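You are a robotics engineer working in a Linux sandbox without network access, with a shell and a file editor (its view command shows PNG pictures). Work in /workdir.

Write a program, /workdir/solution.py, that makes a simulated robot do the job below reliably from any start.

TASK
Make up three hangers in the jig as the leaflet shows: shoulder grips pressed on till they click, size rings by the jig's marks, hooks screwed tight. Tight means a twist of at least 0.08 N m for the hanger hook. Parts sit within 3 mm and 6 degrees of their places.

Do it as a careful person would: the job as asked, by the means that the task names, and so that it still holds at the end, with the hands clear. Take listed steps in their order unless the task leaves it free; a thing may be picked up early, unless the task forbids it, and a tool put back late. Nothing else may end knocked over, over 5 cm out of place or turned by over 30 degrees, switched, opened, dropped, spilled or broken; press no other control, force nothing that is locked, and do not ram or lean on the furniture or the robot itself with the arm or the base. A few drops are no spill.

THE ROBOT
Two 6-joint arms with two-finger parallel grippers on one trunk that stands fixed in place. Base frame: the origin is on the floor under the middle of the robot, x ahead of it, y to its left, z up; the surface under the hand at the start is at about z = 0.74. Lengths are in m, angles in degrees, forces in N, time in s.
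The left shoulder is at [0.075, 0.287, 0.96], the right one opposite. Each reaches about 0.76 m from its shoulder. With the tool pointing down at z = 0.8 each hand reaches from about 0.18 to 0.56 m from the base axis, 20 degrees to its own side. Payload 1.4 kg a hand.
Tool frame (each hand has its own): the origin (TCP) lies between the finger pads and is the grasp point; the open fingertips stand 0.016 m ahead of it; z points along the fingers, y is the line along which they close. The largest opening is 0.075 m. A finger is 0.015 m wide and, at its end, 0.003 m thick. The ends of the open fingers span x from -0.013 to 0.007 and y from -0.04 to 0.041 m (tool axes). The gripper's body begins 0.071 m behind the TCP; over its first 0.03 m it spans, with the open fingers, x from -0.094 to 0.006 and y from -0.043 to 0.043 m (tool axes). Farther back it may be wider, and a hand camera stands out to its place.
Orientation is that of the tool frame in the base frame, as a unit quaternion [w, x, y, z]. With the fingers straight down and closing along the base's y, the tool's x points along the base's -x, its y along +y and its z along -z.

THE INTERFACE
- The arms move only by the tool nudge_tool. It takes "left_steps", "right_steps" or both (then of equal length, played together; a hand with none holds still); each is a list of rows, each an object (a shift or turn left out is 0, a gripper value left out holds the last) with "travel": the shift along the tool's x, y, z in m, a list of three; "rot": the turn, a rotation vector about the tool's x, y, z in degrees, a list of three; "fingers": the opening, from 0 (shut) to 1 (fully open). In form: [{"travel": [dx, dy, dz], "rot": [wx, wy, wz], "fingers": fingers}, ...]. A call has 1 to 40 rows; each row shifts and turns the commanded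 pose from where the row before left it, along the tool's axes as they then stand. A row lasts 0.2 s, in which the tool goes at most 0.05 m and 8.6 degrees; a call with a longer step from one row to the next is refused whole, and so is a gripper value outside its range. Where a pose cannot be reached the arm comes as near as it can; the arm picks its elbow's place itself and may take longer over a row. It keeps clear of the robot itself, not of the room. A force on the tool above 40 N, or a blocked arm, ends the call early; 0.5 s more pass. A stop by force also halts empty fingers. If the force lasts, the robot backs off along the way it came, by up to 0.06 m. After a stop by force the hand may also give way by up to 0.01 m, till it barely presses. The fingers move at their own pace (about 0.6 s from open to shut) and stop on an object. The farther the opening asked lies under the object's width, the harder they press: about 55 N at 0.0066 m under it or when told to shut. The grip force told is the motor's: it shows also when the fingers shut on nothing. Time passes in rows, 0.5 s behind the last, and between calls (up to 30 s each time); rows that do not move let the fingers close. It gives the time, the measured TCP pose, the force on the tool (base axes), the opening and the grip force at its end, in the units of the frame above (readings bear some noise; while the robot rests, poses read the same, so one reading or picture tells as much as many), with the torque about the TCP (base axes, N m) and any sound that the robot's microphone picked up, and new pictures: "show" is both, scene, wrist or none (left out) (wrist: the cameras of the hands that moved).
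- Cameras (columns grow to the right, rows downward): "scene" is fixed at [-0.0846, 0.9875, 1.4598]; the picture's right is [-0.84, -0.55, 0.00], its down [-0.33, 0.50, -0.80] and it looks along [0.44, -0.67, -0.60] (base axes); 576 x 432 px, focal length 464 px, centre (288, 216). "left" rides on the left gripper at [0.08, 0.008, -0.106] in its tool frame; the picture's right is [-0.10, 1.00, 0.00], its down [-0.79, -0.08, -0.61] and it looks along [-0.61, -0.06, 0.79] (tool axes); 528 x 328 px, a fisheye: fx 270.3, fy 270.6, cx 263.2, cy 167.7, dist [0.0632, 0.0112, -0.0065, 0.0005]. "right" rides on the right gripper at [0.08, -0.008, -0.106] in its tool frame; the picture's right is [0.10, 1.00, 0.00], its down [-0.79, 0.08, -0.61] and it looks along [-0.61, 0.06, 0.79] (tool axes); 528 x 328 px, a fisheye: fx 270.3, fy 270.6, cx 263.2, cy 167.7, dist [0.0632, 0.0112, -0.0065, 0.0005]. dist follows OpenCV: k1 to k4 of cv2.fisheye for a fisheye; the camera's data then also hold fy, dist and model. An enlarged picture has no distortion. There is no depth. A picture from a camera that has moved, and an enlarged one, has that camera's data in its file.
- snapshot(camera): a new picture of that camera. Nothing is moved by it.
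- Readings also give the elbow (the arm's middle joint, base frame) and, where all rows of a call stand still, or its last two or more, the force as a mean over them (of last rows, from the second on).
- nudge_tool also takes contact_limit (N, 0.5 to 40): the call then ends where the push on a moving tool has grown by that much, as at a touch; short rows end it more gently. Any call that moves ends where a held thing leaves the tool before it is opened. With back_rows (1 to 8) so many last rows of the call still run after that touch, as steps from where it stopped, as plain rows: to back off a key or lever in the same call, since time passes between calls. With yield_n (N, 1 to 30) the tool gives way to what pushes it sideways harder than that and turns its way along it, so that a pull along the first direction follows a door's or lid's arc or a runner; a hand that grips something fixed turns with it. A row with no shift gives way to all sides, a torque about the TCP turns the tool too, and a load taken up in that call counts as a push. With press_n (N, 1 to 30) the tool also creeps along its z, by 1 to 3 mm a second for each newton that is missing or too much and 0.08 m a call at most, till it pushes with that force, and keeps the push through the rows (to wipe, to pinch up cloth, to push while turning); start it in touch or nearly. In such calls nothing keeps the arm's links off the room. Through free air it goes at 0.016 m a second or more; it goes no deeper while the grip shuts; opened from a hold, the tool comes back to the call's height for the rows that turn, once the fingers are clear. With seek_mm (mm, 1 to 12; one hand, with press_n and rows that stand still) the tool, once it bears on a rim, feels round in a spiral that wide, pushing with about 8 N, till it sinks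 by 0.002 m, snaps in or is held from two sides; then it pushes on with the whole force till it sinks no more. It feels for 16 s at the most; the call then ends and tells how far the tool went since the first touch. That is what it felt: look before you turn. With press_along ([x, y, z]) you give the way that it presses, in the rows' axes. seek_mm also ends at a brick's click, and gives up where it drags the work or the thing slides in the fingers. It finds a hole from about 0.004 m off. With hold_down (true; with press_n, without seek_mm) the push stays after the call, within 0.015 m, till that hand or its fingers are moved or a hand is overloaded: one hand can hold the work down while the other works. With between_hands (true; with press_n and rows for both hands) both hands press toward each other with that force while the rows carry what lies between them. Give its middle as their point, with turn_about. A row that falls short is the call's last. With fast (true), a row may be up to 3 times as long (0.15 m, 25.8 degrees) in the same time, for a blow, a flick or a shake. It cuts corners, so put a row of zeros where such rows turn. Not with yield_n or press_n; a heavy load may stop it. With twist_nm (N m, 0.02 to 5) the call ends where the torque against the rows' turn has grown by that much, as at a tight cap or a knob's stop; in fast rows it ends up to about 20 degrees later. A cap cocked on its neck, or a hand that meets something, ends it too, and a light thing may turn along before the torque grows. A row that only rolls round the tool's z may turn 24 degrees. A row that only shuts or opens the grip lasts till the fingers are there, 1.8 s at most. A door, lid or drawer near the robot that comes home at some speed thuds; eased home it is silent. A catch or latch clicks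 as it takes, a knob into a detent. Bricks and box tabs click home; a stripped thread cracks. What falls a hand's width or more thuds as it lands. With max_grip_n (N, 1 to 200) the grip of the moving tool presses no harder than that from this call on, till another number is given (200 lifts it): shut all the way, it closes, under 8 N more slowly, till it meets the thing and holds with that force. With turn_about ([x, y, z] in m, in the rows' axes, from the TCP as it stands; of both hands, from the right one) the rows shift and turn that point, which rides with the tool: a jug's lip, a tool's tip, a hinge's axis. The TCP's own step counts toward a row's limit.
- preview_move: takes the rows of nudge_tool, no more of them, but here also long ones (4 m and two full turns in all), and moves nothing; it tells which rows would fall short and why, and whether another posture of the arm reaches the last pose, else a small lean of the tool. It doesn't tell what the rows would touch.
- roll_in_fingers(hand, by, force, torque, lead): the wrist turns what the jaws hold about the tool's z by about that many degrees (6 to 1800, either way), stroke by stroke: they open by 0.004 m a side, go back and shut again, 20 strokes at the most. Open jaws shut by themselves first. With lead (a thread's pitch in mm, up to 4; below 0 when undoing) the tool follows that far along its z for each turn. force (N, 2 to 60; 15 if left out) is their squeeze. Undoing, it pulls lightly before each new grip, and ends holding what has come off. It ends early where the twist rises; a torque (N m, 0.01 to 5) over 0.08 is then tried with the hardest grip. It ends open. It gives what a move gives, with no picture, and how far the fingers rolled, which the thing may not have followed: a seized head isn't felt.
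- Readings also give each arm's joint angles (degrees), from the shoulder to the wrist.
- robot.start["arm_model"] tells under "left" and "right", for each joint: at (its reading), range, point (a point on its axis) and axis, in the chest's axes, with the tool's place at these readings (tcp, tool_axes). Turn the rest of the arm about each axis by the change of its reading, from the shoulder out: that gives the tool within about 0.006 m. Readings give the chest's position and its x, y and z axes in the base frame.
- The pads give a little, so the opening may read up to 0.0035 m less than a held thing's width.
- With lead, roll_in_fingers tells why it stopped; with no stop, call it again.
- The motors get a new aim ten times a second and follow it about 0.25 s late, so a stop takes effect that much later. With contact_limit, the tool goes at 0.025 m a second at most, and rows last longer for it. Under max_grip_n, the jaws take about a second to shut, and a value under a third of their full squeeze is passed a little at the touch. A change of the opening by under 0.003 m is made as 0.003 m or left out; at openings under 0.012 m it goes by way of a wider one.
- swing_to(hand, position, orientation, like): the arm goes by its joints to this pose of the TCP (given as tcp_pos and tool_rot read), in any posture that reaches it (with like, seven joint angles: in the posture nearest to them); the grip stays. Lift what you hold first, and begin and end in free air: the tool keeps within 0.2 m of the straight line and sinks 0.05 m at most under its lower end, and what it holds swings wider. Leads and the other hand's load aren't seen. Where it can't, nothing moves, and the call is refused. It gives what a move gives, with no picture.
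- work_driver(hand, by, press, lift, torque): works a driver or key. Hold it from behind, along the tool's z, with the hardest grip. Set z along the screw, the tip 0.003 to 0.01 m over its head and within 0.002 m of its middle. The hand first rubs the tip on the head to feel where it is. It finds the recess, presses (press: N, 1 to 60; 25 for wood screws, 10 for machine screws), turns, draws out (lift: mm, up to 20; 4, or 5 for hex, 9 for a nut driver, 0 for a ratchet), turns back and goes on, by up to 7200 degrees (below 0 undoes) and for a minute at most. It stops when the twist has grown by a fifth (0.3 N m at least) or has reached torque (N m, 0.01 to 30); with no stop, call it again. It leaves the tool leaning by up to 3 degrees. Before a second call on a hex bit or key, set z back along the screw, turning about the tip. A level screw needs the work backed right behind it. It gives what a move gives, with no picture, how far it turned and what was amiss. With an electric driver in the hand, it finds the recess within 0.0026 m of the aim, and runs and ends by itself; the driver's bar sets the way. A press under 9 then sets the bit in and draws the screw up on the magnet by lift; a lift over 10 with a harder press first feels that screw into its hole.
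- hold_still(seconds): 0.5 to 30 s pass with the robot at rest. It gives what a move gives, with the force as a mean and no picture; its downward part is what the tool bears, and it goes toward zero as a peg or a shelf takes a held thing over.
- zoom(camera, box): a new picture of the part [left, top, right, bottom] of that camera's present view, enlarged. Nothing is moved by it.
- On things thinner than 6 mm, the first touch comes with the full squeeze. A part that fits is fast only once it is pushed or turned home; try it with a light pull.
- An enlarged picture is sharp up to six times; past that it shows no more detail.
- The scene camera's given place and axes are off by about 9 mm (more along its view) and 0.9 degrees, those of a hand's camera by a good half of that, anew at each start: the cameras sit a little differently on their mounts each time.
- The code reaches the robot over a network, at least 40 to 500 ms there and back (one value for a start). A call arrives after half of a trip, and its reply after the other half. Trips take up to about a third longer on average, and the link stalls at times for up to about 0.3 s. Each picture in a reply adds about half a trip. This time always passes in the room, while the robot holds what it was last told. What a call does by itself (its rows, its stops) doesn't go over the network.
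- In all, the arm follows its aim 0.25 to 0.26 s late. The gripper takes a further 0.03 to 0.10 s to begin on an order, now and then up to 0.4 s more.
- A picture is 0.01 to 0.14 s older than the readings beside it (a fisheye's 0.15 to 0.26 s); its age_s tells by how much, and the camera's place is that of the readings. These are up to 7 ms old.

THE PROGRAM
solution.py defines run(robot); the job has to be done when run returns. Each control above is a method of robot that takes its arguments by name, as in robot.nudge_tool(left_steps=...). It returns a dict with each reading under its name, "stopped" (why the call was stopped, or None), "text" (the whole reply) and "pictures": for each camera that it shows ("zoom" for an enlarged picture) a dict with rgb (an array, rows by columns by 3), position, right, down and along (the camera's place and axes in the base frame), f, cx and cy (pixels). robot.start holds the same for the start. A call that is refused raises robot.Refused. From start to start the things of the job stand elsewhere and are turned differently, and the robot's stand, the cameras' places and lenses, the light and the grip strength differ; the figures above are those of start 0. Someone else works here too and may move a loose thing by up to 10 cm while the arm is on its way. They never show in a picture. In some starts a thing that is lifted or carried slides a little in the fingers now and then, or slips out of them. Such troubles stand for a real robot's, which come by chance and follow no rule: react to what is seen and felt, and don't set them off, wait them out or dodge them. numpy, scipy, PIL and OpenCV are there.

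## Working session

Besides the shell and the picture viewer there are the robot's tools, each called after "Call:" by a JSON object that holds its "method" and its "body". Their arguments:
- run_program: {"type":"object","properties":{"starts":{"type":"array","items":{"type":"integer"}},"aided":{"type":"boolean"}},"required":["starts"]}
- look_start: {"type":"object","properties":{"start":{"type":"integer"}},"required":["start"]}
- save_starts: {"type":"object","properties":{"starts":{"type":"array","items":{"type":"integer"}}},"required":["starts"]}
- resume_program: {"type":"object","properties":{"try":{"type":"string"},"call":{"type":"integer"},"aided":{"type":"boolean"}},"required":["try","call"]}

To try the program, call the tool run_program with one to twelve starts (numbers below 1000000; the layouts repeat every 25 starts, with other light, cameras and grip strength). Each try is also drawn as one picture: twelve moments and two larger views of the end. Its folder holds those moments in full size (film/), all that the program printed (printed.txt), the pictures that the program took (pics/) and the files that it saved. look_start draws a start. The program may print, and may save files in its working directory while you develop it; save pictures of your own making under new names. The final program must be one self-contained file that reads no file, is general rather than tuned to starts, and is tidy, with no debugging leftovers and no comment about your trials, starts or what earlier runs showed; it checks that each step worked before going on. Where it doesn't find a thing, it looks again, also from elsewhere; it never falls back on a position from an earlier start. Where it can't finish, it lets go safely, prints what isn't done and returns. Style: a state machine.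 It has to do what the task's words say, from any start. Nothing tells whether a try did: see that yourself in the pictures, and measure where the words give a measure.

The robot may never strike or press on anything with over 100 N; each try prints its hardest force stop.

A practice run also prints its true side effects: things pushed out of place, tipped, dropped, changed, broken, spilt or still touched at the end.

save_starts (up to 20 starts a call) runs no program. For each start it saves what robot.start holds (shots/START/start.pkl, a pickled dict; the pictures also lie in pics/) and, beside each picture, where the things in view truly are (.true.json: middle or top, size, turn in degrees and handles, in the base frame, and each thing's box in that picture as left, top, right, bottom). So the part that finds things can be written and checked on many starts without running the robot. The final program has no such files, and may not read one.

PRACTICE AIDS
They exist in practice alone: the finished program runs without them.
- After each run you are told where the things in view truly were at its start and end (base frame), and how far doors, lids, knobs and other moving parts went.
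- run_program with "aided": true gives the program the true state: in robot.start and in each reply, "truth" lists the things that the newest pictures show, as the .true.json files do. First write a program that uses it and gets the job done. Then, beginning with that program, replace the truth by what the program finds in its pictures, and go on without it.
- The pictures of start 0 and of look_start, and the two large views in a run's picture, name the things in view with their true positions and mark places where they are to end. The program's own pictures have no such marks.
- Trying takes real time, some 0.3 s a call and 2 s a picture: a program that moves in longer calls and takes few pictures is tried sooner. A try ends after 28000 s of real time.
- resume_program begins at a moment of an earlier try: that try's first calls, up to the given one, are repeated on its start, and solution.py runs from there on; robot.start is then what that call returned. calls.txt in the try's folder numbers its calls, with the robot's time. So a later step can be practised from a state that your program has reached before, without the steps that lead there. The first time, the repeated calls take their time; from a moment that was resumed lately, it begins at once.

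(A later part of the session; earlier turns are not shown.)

Call:
{"method": "run_program", "body": {"starts": [26,30,31,34,35,36,0,28,29,33]}}

```text
start 26: the program ran to its end; ended at 941 s after 661 calls; force stops 1, the hardest at 40 N; side effects: none; picture: runs/030_start26/film.png
truly, at the start (base frame, m): hanger bar middle [0.6, 0.349, 0.746], turned -178.0 degrees; red size ring middle [0.446, -0.389, 0.747], turned 17.0 degrees; hanger bar middle [0.578, 0.48, 0.746], turned 179.0 degrees; green size ring middle [0.392, -0.306, 0.747], turned 146.0 degrees; hanger bar middle [0.573, -0.203, 0.746], turned -1.0 degrees; yellow size ring middle [0.512, -0.426, 0.747], turned -67.0 degrees; hanger hook middle [0.648, -0.313, 0.794], turned -91.0 degrees; shoulder grip middle [0.385, 0.252, 0.748], turned -84.0 degrees; shoulder grip middle [0.436, 0.238, 0.748], turned 166.0 degrees; hanger hook middle [0.578, -0.312, 0.794], turned -91.0 degrees; shoulder grip middle [0.443, 0.091, 0.748], turned -126.0 degrees; shoulder grip middle [0.376, 0.093, 0.748], turned -49.0 degrees; hanger hook middle [0.508, -0.312, 0.794], turned -91.0 degrees; shoulder grip middle [0.406, 0.028, 0.748], turned 171.0 degrees; shoulder grip middle [0.397, -0.022, 0.748], turned 70.0 degrees; hook holder middle [0.578, -0.312, 0.751], turned -91.0 degrees
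truly, at the end (base frame, m): hanger bar middle [0.595, 0.07, 0.82], turned 90.0 degrees; red size ring middle [0.446, -0.389, 0.747], turned 17.0 degrees; hanger bar middle [0.665, 0.07, 0.819], turned 90.0 degrees; green size ring middle [0.392, -0.306, 0.747], turned 146.0 degrees; hanger bar middle [0.525, 0.069, 0.819], turned 90.0 degrees; yellow size ring middle [0.512, -0.426, 0.747], turned -67.0 degrees; hanger hook middle [0.648, -0.313, 0.794], turned -91.0 degrees; shoulder grip middle [0.385, 0.252, 0.748], turned -84.0 degrees; shoulder grip middle [0.436, 0.238, 0.748], turned 166.0 degrees; hanger hook middle [0.578, -0.312, 0.794], turned -91.0 degrees; shoulder grip middle [0.443, 0.091, 0.748], turned -126.0 degrees; shoulder grip middle [0.666, -0.086, 0.789], turned -90.0 degrees; hanger hook middle [0.508, -0.312, 0.794], turned -91.0 degrees; shoulder grip middle [0.406, 0.028, 0.748], turned 171.0 degrees; shoulder grip middle [0.665, 0.226, 0.789], turned 90.0 degrees
FASTEN: the right arm was stopped: stopped in row 4 (right hand): the 
FASTEN: the right arm was stopped: stopped in row 4 (right hand): the 
Not done: the right grip of the far hanger, the left grip of the middl
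calls 661 cpu 158 done 4 MB 147

start 30: the program ran to its end; ended at 2895 s after 1991 calls; force stops 0; side effects: none; picture: runs/030_start30/film.png
truly, at the start (base frame, m): hanger bar middle [0.525, 0.504, 0.746], turned 180.0 degrees; red size ring middle [0.476, -0.183, 0.747], turned -20.0 degrees; hanger bar middle [0.555, 0.649, 0.746], turned -168.0 degrees; green size ring middle [0.415, -0.252, 0.747], turned -163.0 degrees; hanger bar middle [0.516, -0.088, 0.746], turned 2.0 degrees; yellow size ring middle [0.371, -0.173, 0.747], turned -92.0 degrees; hanger hook middle [0.689, -0.187, 0.794], turned -87.0 degrees; shoulder grip middle [0.389, 0.298, 0.748], turned 141.0 degrees; shoulder grip middle [0.406, 0.396, 0.748], turned 169.0 degrees; hanger hook middle [0.62, -0.19, 0.794], turned -87.0 degrees; shoulder grip middle [0.34, 0.367, 0.748], turned -114.0 degrees; shoulder grip middle [0.362, 0.196, 0.748], turned 20.0 degrees; hanger hook middle [0.55, -0.193, 0.794], turned -87.0 degrees; shoulder grip middle [0.397, 0.141, 0.748], turned 129.0 degrees; shoulder grip middle [0.33, 0.088, 0.748], turned 88.0 degrees; scrap tray middle [0.52, -0.62, 0.755], turned -90.0 degrees
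truly, at the end (base frame, m): hanger bar middle [0.475, 0.22, 0.819], turned 90.0 degrees; red size ring middle [0.615, 0.219, 0.851], turned 5.0 degrees; hanger bar middle [0.545, 0.22, 0.819], turned 90.0 degrees; green size ring middle [0.545, 0.22, 0.851], turned -101.0 degrees; hanger bar middle [0.615, 0.22, 0.819], turned 90.0 degrees; yellow size ring middle [0.475, 0.221, 0.851], turned -93.0 degrees; hanger hook middle [0.545, 0.22, 0.9], turned -88.0 degrees; shoulder grip middle [0.544, 0.064, 0.789], turned 90.0 degrees; shoulder grip middle [0.476, 0.376, 0.789], turned -90.0 degrees; hanger hook middle [0.475, 0.22, 0.9], turned -104.0 degrees; shoulder grip middle [0.474, 0.064, 0.789], turned -90.0 degrees; shoulder grip middle [0.545, 0.376, 0.789], turned 90.0 degrees; hanger hook middle [0.615, 0.22, 0.9], turned -135.0 degrees; shoulder grip middle [0.614, 0.064, 0.789], turned 90.0 degrees; shoulder grip middle [0.616, 0.376, 0.789], turned 90.0 degrees; hanger leaflet middle [0.832, 0.184, 0.873], turned -90.0 degrees
Traceback (most recent call last):
  File "solution.py", line 2331, in run
    try: job.work(state)
         ~~~~~~~~^^^^^^^
  File "solution.py", line 1998, in work
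    NOTE('state', self, state)
    ~~~~^^^^^^^^^^^^^^^^^^^^^^
  File "solution.py", line 2261, in NOTE
    if MESS and state is State.CHOOSE and job.marks and 'messed' not in DBG and job.place.kind=='bar' and job.place.slot==2 and eval(MESS):
                                                                                ^^^^^^^^^^^^^^
AttributeError: 'NoneType' object has no attribute 'kind'

calls 1991 cpu 359 done 15 MB 151

start 31: the program ran to its end; ended at 2935 s after 1904 calls; force stops 0; side effects: none; picture: runs/030_start31/film.png
truly, at the start (base frame, m): hanger bar middle [0.475, 0.504, 0.746], turned 180.0 degrees; red size ring middle [0.424, -0.312, 0.747], turned -2.0 degrees; hanger bar middle [0.496, 0.642, 0.746], turned -175.0 degrees; green size ring middle [0.349, -0.099, 0.747], turned -63.0 degrees; hanger bar middle [0.568, -0.094, 0.746], turned 4.0 degrees; yellow size ring middle [0.349, -0.186, 0.747], turned -24.0 degrees; hanger hook middle [0.625, -0.216, 0.794], turned -95.0 degrees; shoulder grip middle [0.352, 0.363, 0.748], turned 21.0 degrees; shoulder grip middle [0.353, 0.246, 0.748], turned -110.0 degrees; hanger hook middle [0.555, -0.21, 0.794], turned -95.0 degrees; shoulder grip middle [0.303, 0.245, 0.748], turned -119.0 degrees; shoulder grip middle [0.303, 0.169, 0.748], turned -8.0 degrees; hanger hook middle [0.486, -0.203, 0.794], turned -95.0 degrees; shoulder grip middle [0.356, 0.123, 0.748], turned 176.0 degrees; shoulder grip middle [0.34, -0.008, 0.748], turned 138.0 degrees; hook holder middle [0.555, -0.21, 0.751], turned -95.0 degrees
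truly, at the end (base frame, m): hanger bar middle [0.565, 0.22, 0.82], turned 90.0 degrees; red size ring middle [0.566, 0.219, 0.851], turned 141.0 degrees; hanger bar middle [0.495, 0.22, 0.819], turned 90.0 degrees; green size ring middle [0.494, 0.221, 0.851], turned -62.0 degrees; hanger bar middle [0.425, 0.219, 0.819], turned 90.0 degrees; yellow size ring middle [0.425, 0.219, 0.851], turned -25.0 degrees; hanger hook middle [0.425, 0.219, 0.9], turned -85.0 degrees; shoulder grip middle [0.496, 0.376, 0.789], turned 90.0 degrees; shoulder grip middle [0.565, 0.064, 0.789], turned -90.0 degrees; hanger hook middle [0.495, 0.22, 0.9], turned -88.0 degrees; shoulder grip middle [0.425, 0.375, 0.789], turned -90.0 degrees; shoulder grip middle [0.566, 0.376, 0.789], turned 89.0 degrees; hanger hook middle [0.565, 0.219, 0.9], turned -166.0 degrees; shoulder grip middle [0.425, 0.063, 0.789], turned -90.0 degrees; shoulder grip middle [0.494, 0.064, 0.789], turned -90.0 degrees; hanger leaflet middle [0.79, 0.244, 0.873], turned -94.0 degrees
PICK: the fingers did not get the hook
Traceback (most recent call last):
  File "solution.py", line 2331, in run
    try: job.work(state)
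         ~~~~~~~~^^^^^^^
  File "solution.py", line 1998, in work
    NOTE('state', self, state)
    ~~~~^^^^^^^^^^^^^^^^^^^^^^
  File "solution.py", line 2261, in NOTE
    if MESS and state is State.CHOOSE and job.marks and 'messed' not in DBG and job.place.kind=='bar' and job.place.slot==2 and eval(MESS):
                                                                                ^^^^^^^^^^^^^^
AttributeError: 'NoneType' object has no attribute 'kind'

calls 1904 cpu 371 done 15 MB 150

start 34: the program ran to its end; ended at 1941 s after 1364 calls; force stops 1, the hardest at 40 N; side effects: none; picture: runs/030_start34/film.png
truly, at the start (base frame, m): hanger bar middle [0.557, 0.44, 0.746], turned 178.0 degrees; red size ring middle [0.392, -0.223, 0.747], turned -18.0 degrees; hanger bar middle [0.595, 0.58, 0.746], turned 178.0 degrees; green size ring middle [0.459, -0.339, 0.747], turned -161.0 degrees; hanger bar middle [0.573, -0.11, 0.746], turned 0.0 degrees; yellow size ring middle [0.559, -0.188, 0.747], turned -166.0 degrees; hanger hook middle [0.636, -0.241, 0.794], turned -88.0 degrees; shoulder grip middle [0.442, 0.282, 0.748], turned 28.0 degrees; shoulder grip middle [0.395, 0.197, 0.748], turned -147.0 degrees; hanger hook middle [0.566, -0.244, 0.794], turned -88.0 degrees; shoulder grip middle [0.469, 0.204, 0.748], turned 70.0 degrees; shoulder grip middle [0.442, 0.114, 0.748], turned 35.0 degrees; hanger hook middle [0.496, -0.246, 0.794], turned -88.0 degrees; shoulder grip middle [0.397, 0.062, 0.748], turned 11.0 degrees; shoulder grip middle [0.432, 0.0, 0.748], turned 172.0 degrees; hook holder middle [0.566, -0.244, 0.751], turned -88.0 degrees
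truly, at the end (base frame, m): hanger bar middle [0.665, 0.17, 0.819], turned 90.0 degrees; red size ring middle [0.392, -0.223, 0.747], turned -18.0 degrees; hanger bar middle [0.595, 0.169, 0.819], turned 90.0 degrees; green size ring middle [0.459, -0.339, 0.747], turned -161.0 degrees; hanger bar middle [0.525, 0.169, 0.82], turned 90.0 degrees; yellow size ring middle [0.559, -0.188, 0.747], turned -166.0 degrees; hanger hook middle [0.636, -0.241, 0.794], turned -88.0 degrees; shoulder grip middle [0.442, 0.282, 0.748], turned 28.0 degrees; shoulder grip middle [0.395, 0.197, 0.748], turned -147.0 degrees; hanger hook middle [0.566, -0.244, 0.794], turned -88.0 degrees; shoulder grip middle [0.666, 0.015, 0.79], turned 91.0 degrees; shoulder grip middle [0.664, 0.326, 0.789], turned 90.0 degrees; hanger hook middle [0.496, -0.246, 0.794], turned -88.0 degrees; shoulder grip middle [0.397, 0.062, 0.748], turned 11.0 degrees; shoulder grip middle [0.432, 0.0, 0.748], turned 172.0 degrees
DELIVER: the bar slipped out of the fingers
DELIVER: the grip does not go on
DELIVER: the left arm was stopped: stopped in row 3 (left hand): the f
DELIVER: the grip is not to be seen at its spot
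DELIVER: the left arm cannot reach that far
FASTEN: the right arm was stopped: stopped in row 4 (right hand): the 
Not done: the right grip of the far hanger, the left grip of the middl
calls 1364 cpu 361 done 4 MB 148

start 35: the program ran to its end; ended at 2576 s after 1684 calls; force stops 0; side effects: none; picture: runs/030_start35/film.png
truly, at the start (base frame, m): hanger bar middle [0.51, 0.496, 0.746], turned -179.0 degrees; red size ring middle [0.352, -0.194, 0.747], turned 49.0 degrees; hanger bar middle [0.488, 0.65, 0.746], turned -179.0 degrees; green size ring middle [0.312, -0.338, 0.747], turned 101.0 degrees; hanger bar middle [0.47, -0.068, 0.746], turned -1.0 degrees; yellow size ring middle [0.423, -0.221, 0.747], turned -4.0 degrees; hanger hook middle [0.655, -0.169, 0.794], turned -61.0 degrees; shoulder grip middle [0.337, 0.379, 0.748], turned -36.0 degrees; shoulder grip middle [0.34, 0.328, 0.748], turned -84.0 degrees; hanger hook middle [0.594, -0.203, 0.794], turned -61.0 degrees; shoulder grip middle [0.293, 0.224, 0.748], turned 87.0 degrees; shoulder grip middle [0.351, 0.271, 0.748], turned 113.0 degrees; hanger hook middle [0.533, -0.236, 0.794], turned -61.0 degrees; shoulder grip middle [0.35, 0.133, 0.748], turned -117.0 degrees; shoulder grip middle [0.305, 0.047, 0.748], turned -111.0 degrees; hook holder middle [0.594, -0.202, 0.751], turned -61.0 degrees
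truly, at the end (base frame, m): hanger bar middle [0.495, 0.219, 0.819], turned 90.0 degrees; red size ring middle [0.566, 0.22, 0.851], turned 104.0 degrees; hanger bar middle [0.565, 0.22, 0.819], turned 90.0 degrees; green size ring middle [0.495, 0.22, 0.851], turned 105.0 degrees; hanger bar middle [0.425, 0.22, 0.819], turned 90.0 degrees; yellow size ring middle [0.425, 0.221, 0.851], turned 35.0 degrees; hanger hook middle [0.425, 0.22, 0.9], turned -76.0 degrees; shoulder grip middle [0.496, 0.375, 0.789], turned -90.0 degrees; shoulder grip middle [0.494, 0.063, 0.789], turned -90.0 degrees; hanger hook middle [0.495, 0.219, 0.9], turned -95.0 degrees; shoulder grip middle [0.426, 0.376, 0.789], turned 90.0 degrees; shoulder grip middle [0.424, 0.064, 0.789], turned 90.0 degrees; hanger hook middle [0.565, 0.22, 0.9], turned 0.0 degrees; shoulder grip middle [0.565, 0.064, 0.789], turned -90.0 degrees; shoulder grip middle [0.566, 0.376, 0.789], turned -90.0 degrees; hanger leaflet middle [0.724, 0.216, 0.873], turned -88.0 degrees
Traceback (most recent call last):
  File "solution.py", line 2331, in run
    try: job.work(state)
         ~~~~~~~~^^^^^^^
  File "solution.py", line 1998, in work
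    NOTE('state', self, state)
    ~~~~^^^^^^^^^^^^^^^^^^^^^^
  File "solution.py", line 2261, in NOTE
    if MESS and state is State.CHOOSE and job.marks and 'messed' not in DBG and job.place.kind=='bar' and job.place.slot==2 and eval(MESS):
                                                                                ^^^^^^^^^^^^^^
AttributeError: 'NoneType' object has no attribute 'kind'

calls 1684 cpu 298 done 15 MB 150

start 36: the program ran to its end; ended at 2948 s after 1649 calls; force stops 0; side effects: none; picture: runs/030_start36/film.png
truly, at the start (base frame, m): hanger bar middle [0.52, 0.502, 0.746], turned -180.0 degrees; red size ring middle [0.376, -0.139, 0.747], turned 168.0 degrees; hanger bar middle [0.512, 0.651, 0.746], turned 174.0 degrees; green size ring middle [0.371, -0.188, 0.747], turned 152.0 degrees; hanger bar middle [0.462, -0.048, 0.746], turned 1.0 degrees; yellow size ring middle [0.456, -0.196, 0.747], turned 89.0 degrees; hanger hook middle [0.715, -0.17, 0.794], turned -70.0 degrees; shoulder grip middle [0.309, 0.349, 0.748], turned -80.0 degrees; shoulder grip middle [0.357, 0.293, 0.748], turned 19.0 degrees; hanger hook middle [0.65, -0.195, 0.794], turned -70.0 degrees; shoulder grip middle [0.313, 0.209, 0.748], turned -12.0 degrees; shoulder grip middle [0.368, 0.191, 0.748], turned -135.0 degrees; hanger hook middle [0.584, -0.219, 0.794], turned -70.0 degrees; shoulder grip middle [0.366, 0.106, 0.748], turned 0.0 degrees; shoulder grip middle [0.3, 0.055, 0.748], turned -164.0 degrees; hook holder middle [0.65, -0.195, 0.751], turned -70.0 degrees
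truly, at the end (base frame, m): hanger bar middle [0.495, 0.22, 0.819], turned 90.0 degrees; red size ring middle [0.565, 0.22, 0.851], turned 160.0 degrees; hanger bar middle [0.565, 0.219, 0.819], turned 90.0 degrees; green size ring middle [0.496, 0.22, 0.851], turned 155.0 degrees; hanger bar middle [0.425, 0.22, 0.819], turned 90.0 degrees; yellow size ring middle [0.425, 0.22, 0.851], turned 82.0 degrees; hanger hook middle [0.425, 0.22, 0.9], turned -29.0 degrees; shoulder grip middle [0.496, 0.376, 0.789], turned -90.0 degrees; shoulder grip middle [0.425, 0.376, 0.789], turned -90.0 degrees; hanger hook middle [0.565, 0.219, 0.9], turned -79.0 degrees; shoulder grip middle [0.564, 0.063, 0.789], turned 90.0 degrees; shoulder grip middle [0.494, 0.064, 0.789], turned -90.0 degrees; hanger hook middle [0.495, 0.22, 0.9], turned -91.0 degrees; shoulder grip middle [0.425, 0.064, 0.789], turned 90.0 degrees; shoulder grip middle [0.565, 0.375, 0.789], turned -90.0 degrees; hanger leaflet middle [0.79, 0.166, 0.873], turned -85.0 degrees
Traceback (most recent call last):
  File "solution.py", line 2331, in run
    try: job.work(state)
         ~~~~~~~~^^^^^^^
  File "solution.py", line 1998, in work
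    NOTE('state', self, state)
    ~~~~^^^^^^^^^^^^^^^^^^^^^^
  File "solution.py", line 2261, in NOTE
    if MESS and state is State.CHOOSE and job.marks and 'messed' not in DBG and job.place.kind=='bar' and job.place.slot==2 and eval(MESS):
                                                                                ^^^^^^^^^^^^^^
AttributeError: 'NoneType' object has no attribute 'kind'

calls 1649 cpu 313 done 15 MB 149

start 0: the program ran to its end; ended at 3592 s after 2099 calls; force stops 0; side effects: none; picture: runs/030_start0/film.png
truly, at the start (base frame, m): hanger bar middle [0.416, 0.489, 0.746], turned -177.0 degrees; red size ring middle [0.272, -0.26, 0.747], turned -74.0 degrees; hanger bar middle [0.413, 0.645, 0.746], turned 174.0 degrees; green size ring middle [0.3, -0.168, 0.747], turned 92.0 degrees; hanger bar middle [0.411, -0.052, 0.746], turned 3.0 degrees; yellow size ring middle [0.319, -0.21, 0.747], turned -114.0 degrees; hanger hook middle [0.57, -0.222, 0.794], turned -92.0 degrees; shoulder grip middle [0.246, 0.37, 0.748], turned -170.0 degrees; shoulder grip middle [0.263, 0.311, 0.748], turned 101.0 degrees; hanger hook middle [0.5, -0.22, 0.794], turned -92.0 degrees; shoulder grip middle [0.285, 0.253, 0.748], turned -109.0 degrees; shoulder grip middle [0.246, 0.145, 0.748], turned -146.0 degrees; hanger hook middle [0.43, -0.218, 0.794], turned -92.0 degrees; shoulder grip middle [0.312, 0.183, 0.748], turned 148.0 degrees; shoulder grip middle [0.256, 0.071, 0.748], turned -119.0 degrees; hook holder middle [0.5, -0.22, 0.751], turned -92.0 degrees
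truly, at the end (base frame, m): hanger bar middle [0.515, 0.22, 0.819], turned 90.0 degrees; red size ring middle [0.515, 0.221, 0.851], turned -19.0 degrees; hanger bar middle [0.445, 0.219, 0.819], turned 90.0 degrees; green size ring middle [0.446, 0.219, 0.851], turned 82.0 degrees; hanger bar middle [0.375, 0.219, 0.819], turned 90.0 degrees; yellow size ring middle [0.376, 0.219, 0.851], turned 0.0 degrees; hanger hook middle [0.445, 0.219, 0.9], turned 17.0 degrees; shoulder grip middle [0.514, 0.064, 0.789], turned 90.0 degrees; shoulder grip middle [0.375, 0.375, 0.789], turned -90.0 degrees; hanger hook middle [0.516, 0.736, 0.744], turned 71.0 degrees; shoulder grip middle [0.516, 0.376, 0.789], turned -90.0 degrees; shoulder grip middle [0.446, 0.375, 0.789], turned -91.0 degrees; hanger hook middle [0.515, 0.22, 0.9], turned -91.0 degrees; shoulder grip middle [0.444, 0.063, 0.789], turned -90.0 degrees; shoulder grip middle [0.375, 0.063, 0.789], turned -91.0 degrees; scrap tray middle [0.42, -0.62, 0.755], turned -90.0 degrees
SURVEY: not all are found: hook
PICK: the grip is not where it was
DELIVER: the ring does not go on
CHOOSE: no arm can bring a hook to its place
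Not done: the hook of the near hanger
calls 2099 cpu 475 done 14 MB 152

start 28: the program ran to its end; ended at 4389 s after 2642 calls; force stops 0; side effects: none; picture: runs/030_start28/film.png
truly, at the start (base frame, m): hanger bar middle [0.418, 0.49, 0.746], turned 180.0 degrees; red size ring middle [0.32, -0.209, 0.747], turned -144.0 degrees; hanger bar middle [0.436, 0.64, 0.746], turned -175.0 degrees; green size ring middle [0.258, -0.267, 0.747], turned -145.0 degrees; hanger bar middle [0.42, -0.065, 0.746], turned -2.0 degrees; yellow size ring middle [0.323, -0.285, 0.747], turned 48.0 degrees; hanger hook middle [0.551, -0.2, 0.794], turned -59.0 degrees; shoulder grip middle [0.291, 0.334, 0.748], turned -32.0 degrees; shoulder grip middle [0.232, 0.361, 0.748], turned 133.0 degrees; hanger hook middle [0.491, -0.236, 0.794], turned -59.0 degrees; shoulder grip middle [0.268, 0.27, 0.748], turned -132.0 degrees; shoulder grip middle [0.219, 0.219, 0.748], turned -158.0 degrees; hanger hook middle [0.431, -0.272, 0.794], turned -59.0 degrees; shoulder grip middle [0.262, 0.116, 0.748], turned -118.0 degrees; shoulder grip middle [0.275, 0.022, 0.748], turned 176.0 degrees; hook holder middle [0.491, -0.236, 0.751], turned -59.0 degrees
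truly, at the end (base frame, m): hanger bar middle [0.515, 0.22, 0.819], turned 90.0 degrees; red size ring middle [0.515, 0.221, 0.851], turned -147.0 degrees; hanger bar middle [0.445, 0.22, 0.819], turned 90.0 degrees; green size ring middle [0.445, 0.221, 0.851], turned -121.0 degrees; hanger bar middle [0.374, 0.221, 0.82], turned 90.0 degrees; yellow size ring middle [0.373, 0.221, 0.851], turned 136.0 degrees; hanger hook middle [0.445, 0.22, 0.9], turned -89.0 degrees; shoulder grip middle [0.514, 0.064, 0.789], turned -90.0 degrees; shoulder grip middle [0.376, 0.377, 0.789], turned 90.0 degrees; hanger hook middle [0.603, -0.331, 0.744], turned -172.0 degrees; shoulder grip middle [0.444, 0.064, 0.789], turned 90.0 degrees; shoulder grip middle [0.375, 0.065, 0.789], turned 90.0 degrees; hanger hook middle [0.515, 0.22, 0.9], turned -75.0 degrees; shoulder grip middle [0.446, 0.376, 0.789], turned 89.0 degrees; shoulder grip middle [0.516, 0.376, 0.789], turned -90.0 degrees
SURVEY: not all are found: hook
DELIVER: the bar slipped out of the fingers
DELIVER: no free way for the left arm
CHOOSE: no arm can bring a hook to its place
Not done: the hook of the near hanger
calls 2642 cpu 690 done 14 MB 149

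start 29: the program ran to its end; ended at 191 s after 124 calls; force stops 0; side effects: hanger grip5 is still touched; picture: runs/030_start29/film.png
truly, at the start (base frame, m): hanger bar middle [0.425, 0.504, 0.746], turned 180.0 degrees; red size ring middle [0.27, -0.212, 0.747], turned -135.0 degrees; hanger bar middle [0.428, 0.632, 0.746], turned 174.0 degrees; green size ring middle [0.298, -0.275, 0.747], turned -67.0 degrees; hanger bar middle [0.434, -0.102, 0.746], turned 4.0 degrees; yellow size ring middle [0.338, -0.213, 0.747], turned 93.0 degrees; hanger hook middle [0.57, -0.212, 0.794], turned -88.0 degrees; shoulder grip middle [0.262, 0.408, 0.748], turned -65.0 degrees; shoulder grip middle [0.256, 0.353, 0.748], turned 132.0 degrees; hanger hook middle [0.5, -0.215, 0.794], turned -88.0 degrees; shoulder grip middle [0.267, 0.255, 0.748], turned -61.0 degrees; shoulder grip middle [0.245, 0.188, 0.748], turned -110.0 degrees; hanger hook middle [0.43, -0.218, 0.794], turned -88.0 degrees; shoulder grip middle [0.294, 0.166, 0.748], turned 108.0 degrees; shoulder grip middle [0.295, -0.003, 0.748], turned 132.0 degrees; hook holder middle [0.5, -0.215, 0.751], turned -88.0 degrees
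truly, at the end (base frame, m): hanger bar middle [0.425, 0.504, 0.746], turned 180.0 degrees; red size ring middle [0.27, -0.212, 0.747], turned -135.0 degrees; hanger bar middle [0.428, 0.632, 0.746], turned 174.0 degrees; green size ring middle [0.298, -0.275, 0.747], turned -67.0 degrees; hanger bar middle [0.434, -0.102, 0.746], turned 4.0 degrees; yellow size ring middle [0.338, -0.213, 0.747], turned 93.0 degrees; hanger hook middle [0.57, -0.212, 0.794], turned -88.0 degrees; shoulder grip middle [0.262, 0.408, 0.748], turned -65.0 degrees; shoulder grip middle [0.256, 0.353, 0.748], turned 132.0 degrees; hanger hook middle [0.5, -0.215, 0.794], turned -88.0 degrees; shoulder grip middle [0.267, 0.255, 0.748], turned -61.0 degrees; shoulder grip middle [0.245, 0.188, 0.748], turned -110.0 degrees; hanger hook middle [0.43, -0.218, 0.794], turned -88.0 degrees; shoulder grip middle [0.294, 0.166, 0.748], turned 108.0 degrees; shoulder grip middle [0.293, 0.0, 0.779], turned 132.0 degrees; hook holder middle [0.5, -0.215, 0.751], turned -88.0 degrees
^^^^^^^^^^^^^^^^^^
  File "solution.py", line 2262, in NOTE
    DBG['m
calls 124 cpu 63 done 0 MB 144

start 33: the program ran to its end; ended at 2594 s after 1473 calls; force stops 0; side effects: none; picture: runs/030_start33/film.png
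truly, at the start (base frame, m): hanger bar middle [0.407, 0.599, 0.746], turned 179.0 degrees; red size ring middle [0.41, -0.143, 0.747], turned 110.0 degrees; hanger bar middle [0.525, 0.738, 0.746], turned -178.0 degrees; green size ring middle [0.287, -0.092, 0.747], turned 145.0 degrees; hanger bar middle [0.427, 0.001, 0.746], turned 2.0 degrees; yellow size ring middle [0.468, -0.201, 0.747], turned 37.0 degrees; hanger hook middle [0.666, -0.119, 0.794], turned -95.0 degrees; shoulder grip middle [0.262, 0.5, 0.748], turned 55.0 degrees; shoulder grip middle [0.258, 0.393, 0.748], turned -146.0 degrees; hanger hook middle [0.596, -0.113, 0.794], turned -95.0 degrees; shoulder grip middle [0.258, 0.319, 0.748], turned 76.0 degrees; shoulder grip middle [0.312, 0.321, 0.748], turned 103.0 degrees; hanger hook middle [0.527, -0.106, 0.794], turned -95.0 degrees; shoulder grip middle [0.272, 0.221, 0.748], turned -61.0 degrees; shoulder grip middle [0.253, 0.11, 0.748], turned 81.0 degrees; scrap tray middle [0.42, -0.52, 0.755], turned -90.0 degrees
truly, at the end (base frame, m): hanger bar middle [0.407, 0.599, 0.746], turned 179.0 degrees; red size ring middle [0.41, -0.143, 0.747], turned 110.0 degrees; hanger bar middle [0.525, 0.738, 0.746], turned -178.0 degrees; green size ring middle [0.287, -0.092, 0.747], turned 145.0 degrees; hanger bar middle [0.427, 0.001, 0.746], turned 2.0 degrees; yellow size ring middle [0.29, -0.19, 0.75], turned 46.0 degrees; hanger hook middle [0.665, -0.119, 0.794], turned -95.0 degrees; shoulder grip middle [0.262, 0.5, 0.748], turned 55.0 degrees; shoulder grip middle [0.258, 0.393, 0.748], turned -146.0 degrees; hanger hook middle [0.343, 0.835, 0.744], turned -25.0 degrees; shoulder grip middle [0.258, 0.319, 0.748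], turned 76.0 degrees; shoulder grip middle [0.312, 0.321, 0.748], turned 103.0 degrees; hanger hook middle [0.526, -0.105, 0.794], turned -93.0 degrees; shoulder grip middle [0.272, 0.221, 0.748], turned -61.0 degrees; shoulder grip middle [0.253, 0.11, 0.748], turned 81.0 degrees; scrap tray middle [0.42, -0.52, 0.755], turned -90.0 degrees
SURVEY: not all are found: hook
Not done: the bar of the far hanger, the bar of the middle hanger, the
calls 1473 cpu 394 done 0 MB 146
```

```bash
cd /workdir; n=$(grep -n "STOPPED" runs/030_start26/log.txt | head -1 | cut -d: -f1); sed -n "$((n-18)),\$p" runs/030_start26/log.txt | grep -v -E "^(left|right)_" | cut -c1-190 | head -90
```

```text
  o266 c521 l bar 0.86/107/0.81/8 | 0.2 -1.0 1.0 -0.1 0.2 -0.2
  o267,268 c521 r grip* 0.82/292/0.98/0 | 0.1 0.0 -0.0 0.0 -0.1 0.1
  depth -0.2 -1.3 4.5 -1.1 0.0 -0.1
  o269 c525 r bar 0.93/102/0.92/3 | 0.5 -0.4 0.4 0.1 -1.6 -0.2
  o270 c526 l bar 0.89/107/0.77/8 | 0.4 -0.7 0.9 -0.1 0.5 -0.1
  o271,272 c526 r grip 0.85/378/0.99/3 | 0.0 -1.3 -0.2 1.0 1.7 1.0
  depth -0.0 -1.3 1.3 1.1 1.7 0.7
FASTEN call 526 cpu 149 [the right grip of the far hanger] 
  o273 c532 r jig 0.85/700/0.52/11 | 1.9 -0.2 0.4 -0.1 -0.0 -0.3
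  o274 c533 r bar 0.94/100/0.96/2 | -0.4 0.1 -0.1 -0.1 -0.5 0.1
  o275 c533 r grip 0.82/222/0.97/2 | 0.0 -1.3 -0.3 0.1 0.3 0.1
  lined 5 -0.38 -0.33 -0.00 0.29 -0.16 0.30
  press 4 3.2 -1.9 -1.7 14.6 
  press 7 4.4 -1.6 -1.6 13.0 
  press 10 5.6 -1.7 -1.8 11.4 
  press 13 6.9 -2.2 -1.9 9.7 
  HEARD snap call 546
  TEXT 546 heard: snap stops so far: 1 stopped in row 4 (right hand): the arm was blocked (hand on something outside); the commanded pose is now the measured one | q 19 64 51 22 89 2
  STOPPED stopped in row 4 (right hand): the arm was blocked (hand on something outside); the commanded pose is now the measured one call 546 | clock: 778.7
!! FASTEN: the right arm was stopped: stopped in row 4 (right hand): the arm was blocked (hand on something outside); the commanded pose is now the measured one
RECOVER call 546 cpu 150 [the right grip of the far hanger] 
  TEXT 550 stops so far: 1 | q 19 64 51 22 89 2
CHOOSE call 552 cpu 150 [the right grip of the far hanger] 
FASTEN call 552 cpu 150 [the right grip of the far hanger] 
  o276 c556 r jig 0.87/700/0.46/2 | 0.2 0.4 -0.3 -0.0 -0.0 0.1
  o277 c557 r bar 0.96/119/0.96/1 | -0.1 0.3 0.0 -0.0 0.4 0.3
  o278 c557 r grip 0.82/220/0.97/2 | -0.5 -1.1 -1.3 -0.1 0.6 -0.0
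  lined 1 0.47 -0.49 -0.00 0.24 -0.29 -0.15
  press 4 3.2 -3.4 -1.1 13.6 
  press 7 4.4 -2.9 -1.1 12.4 
  press 10 5.7 -3.3 -1.0 10.7 
  press 13 6.9 -3.1 -1.4 9.4 
  TEXT 566 stops so far: 2 stopped in row 4 (right hand): the arm was blocked (hand on something outside); the commanded pose is now the measured one | q 19 65 50 22 89 2
  STOPPED stopped in row 4 (right hand): the arm was blocked (hand on something outside); the commanded pose is now the measured one call 566 | clock: 805.0
l
!! FASTEN: the right arm was stopped: stopped in row 4 (right hand): the arm was blocked (hand on something outside); the commanded pose is now the measured one
RECOVER call 566 cpu 152 [the right grip of the far hanger] 
CHOOSE call 572 cpu 152 [the right grip of the far hanger] 
FASTEN call 572 cpu 152 [the right grip of the far hanger] 
  o279 c576 r jig 0.88/700/0.47/1 | 0.1 -0.3 -0.7 -0.1 -0.0 0.0
  o280 c577 r bar 0.97/120/0.96/1 | -0.2 0.3 -0.0 -0.1 0.3 0.3
  o281 c577 r grip 0.84/220/0.97/2 | -0.4 -1.1 -1.3 -0.0 1.2 0.1
  lined 2 0.16 -0.69 -0.00 0.26 -0.22 -0.07
  press 4 3.2 -3.3 -1.2 13.9 
  press 7 4.4 -3.3 -1.2 12.3 
  press 10 5.6 -3.5 -1.3 10.8 
  press 13 6.9 -4.4 -1.8 8.9 
  STOPPED stopped in row 4 (right hand): the arm was blocked (hand on something outside); the commanded pose is now the measured one call 587 | clock: 833.0
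le
!! FASTEN: the right arm was stopped: stopped in row 4 (right hand): the arm was blocked (hand on something outside); the commanded pose is now the measured one
RECOVER call 587 cpu 153 [the right grip of the far hanger] 
CHOOSE call 593 cpu 153 [the right grip of the far hanger] 
FASTEN call 593 cpu 153 [the right grip of the far hanger] 
  o282 c597 r jig 0.87/700/0.36/1 | 0.3 0.1 0.6 0.0 0.0 -0.1
  o283 c598 r bar 0.94/101/0.92/1 | 0.2 0.4 0.1 -0.0 -0.6 0.2
  o284 c598 r grip 0.83/217/0.97/3 | -0.4 -1.1 -1.3 -0.1 2.2 0.3
  lined 4 -0.10 0.36 -0.00 0.73 -0.15 0.41
  press 4 3.2 -2.0 -3.0 13.3 
  press 7 4.4 -1.9 -2.7 11.7 
  press 10 5.7 -2.2 -3.2 10.1 
  press 13 6.9 -2.3 -3.0 8.9 
  press 16 8.1 -2.8 -3.2 7.4 
  press 0 9.3 52.7 17.0 -18.4 
  TEXT 613 stops so far: 4, the hardest at 40 N stopped in row 4 (right hand): the force on the tool passed its limit at 40 N (the readings are from after the stop); the commanded pose is no
  STOPPED stopped in row 4 (right hand): the force on the tool passed its limit at 40 N (the readings are from after the stop); the commanded pose is now the measured one call 613 | clock: 8

!! FASTEN: the right arm was stopped: stopped in row 4 (right hand): the force on the tool passed its limit at 40 N (the readings are from after the stop); the commanded pose is now the meas
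RECOVER call 613 cpu 154 [the right grip of the far hanger] 
  TEXT 617 stops so far: 4, the hardest at 40 N | q 19 86 19 23 90 2
CHOOSE call 619 cpu 154 [the right grip of the far hanger] 
FASTEN call 619 cpu 154 [the right grip of the far hanger] 
  o285 c623 r jig 0.85/700/0.51/3 | 1.4 0.7 -0.2 0.0 -0.1 -0.0
  o286 c624 r bar 0.95/120/0.94/3 | -0.6 0.5 0.2 -0.1 0.7 0.2
  o287 c624 r grip 0.85/220/0.97/3 | -1.0 -1.2 -0.9 0.0 0.8 0.1
  lined 1 -0.29 -0.10 -0.00 -0.03 -0.20 0.12
  press 4 3.2 -2.5 -2.2 13.6 
  press 7 4.4 -2.5 -2.3 11.9 
  press 10 5.6 -2.0 -2.3 10.5 
  press 13 6.9 -3.4 -2.8 8.6 
  TEXT 633 stops so far: 5, the hardest at 40 N stopped in row 4 (right hand): the arm was blocked (hand on something outside); the commanded pose is now the measured one | q 19 64 51 22 89 
  STOPPED stopped in row 4 (right hand): the arm was blocked (hand on something outside); the commanded pose is now the measured one call 633 | clock: 901.6
!! FASTEN: the right arm was stopped: stopped in row 4 (right hand): the arm was blocked (hand on something outside); the commanded pose is now the measured one
RECOVER call 633 cpu 156 [the right grip of the far hanger] 
CHOOSE call 639 cpu 156 [the right grip of the far hanger] 
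FASTEN call 639 cpu 156 [the right grip of the far hanger] 
  o288 c643 r jig 0.87/700/0.51/2 | -0.6 0.4 -0.2 -0.0 0.0 0.1
  o289 c644 r bar 0.96/119/0.94/2 | -0.2 0.7 0.0 -0.1 0.3 0.3
  o290 c644 r grip 0.83/216/0.97/2 | -0.3 -1.1 -1.4 -0.1 1.2 0.2
  lined 1 -0.49 -0.26 -0.00 -0.01 -0.39 0.04
  press 4 3.2 -1.1 -1.5 13.5 
```

```bash
cd /workdir && wc -l src/* dev/h.py
```

```text
   188 src/a_geometry.py
   341 src/b_vision.py
   126 src/c_parts.py
    82 src/d_calibration.py
   256 src/e_arm.py
   123 src/f_finding.py
   326 src/g_cell.py
   239 src/h_planning.py
   277 src/i_handling.py
   262 src/j_job.py
     4 src/z_run.py
   111 dev/h.py
  2335 total
```

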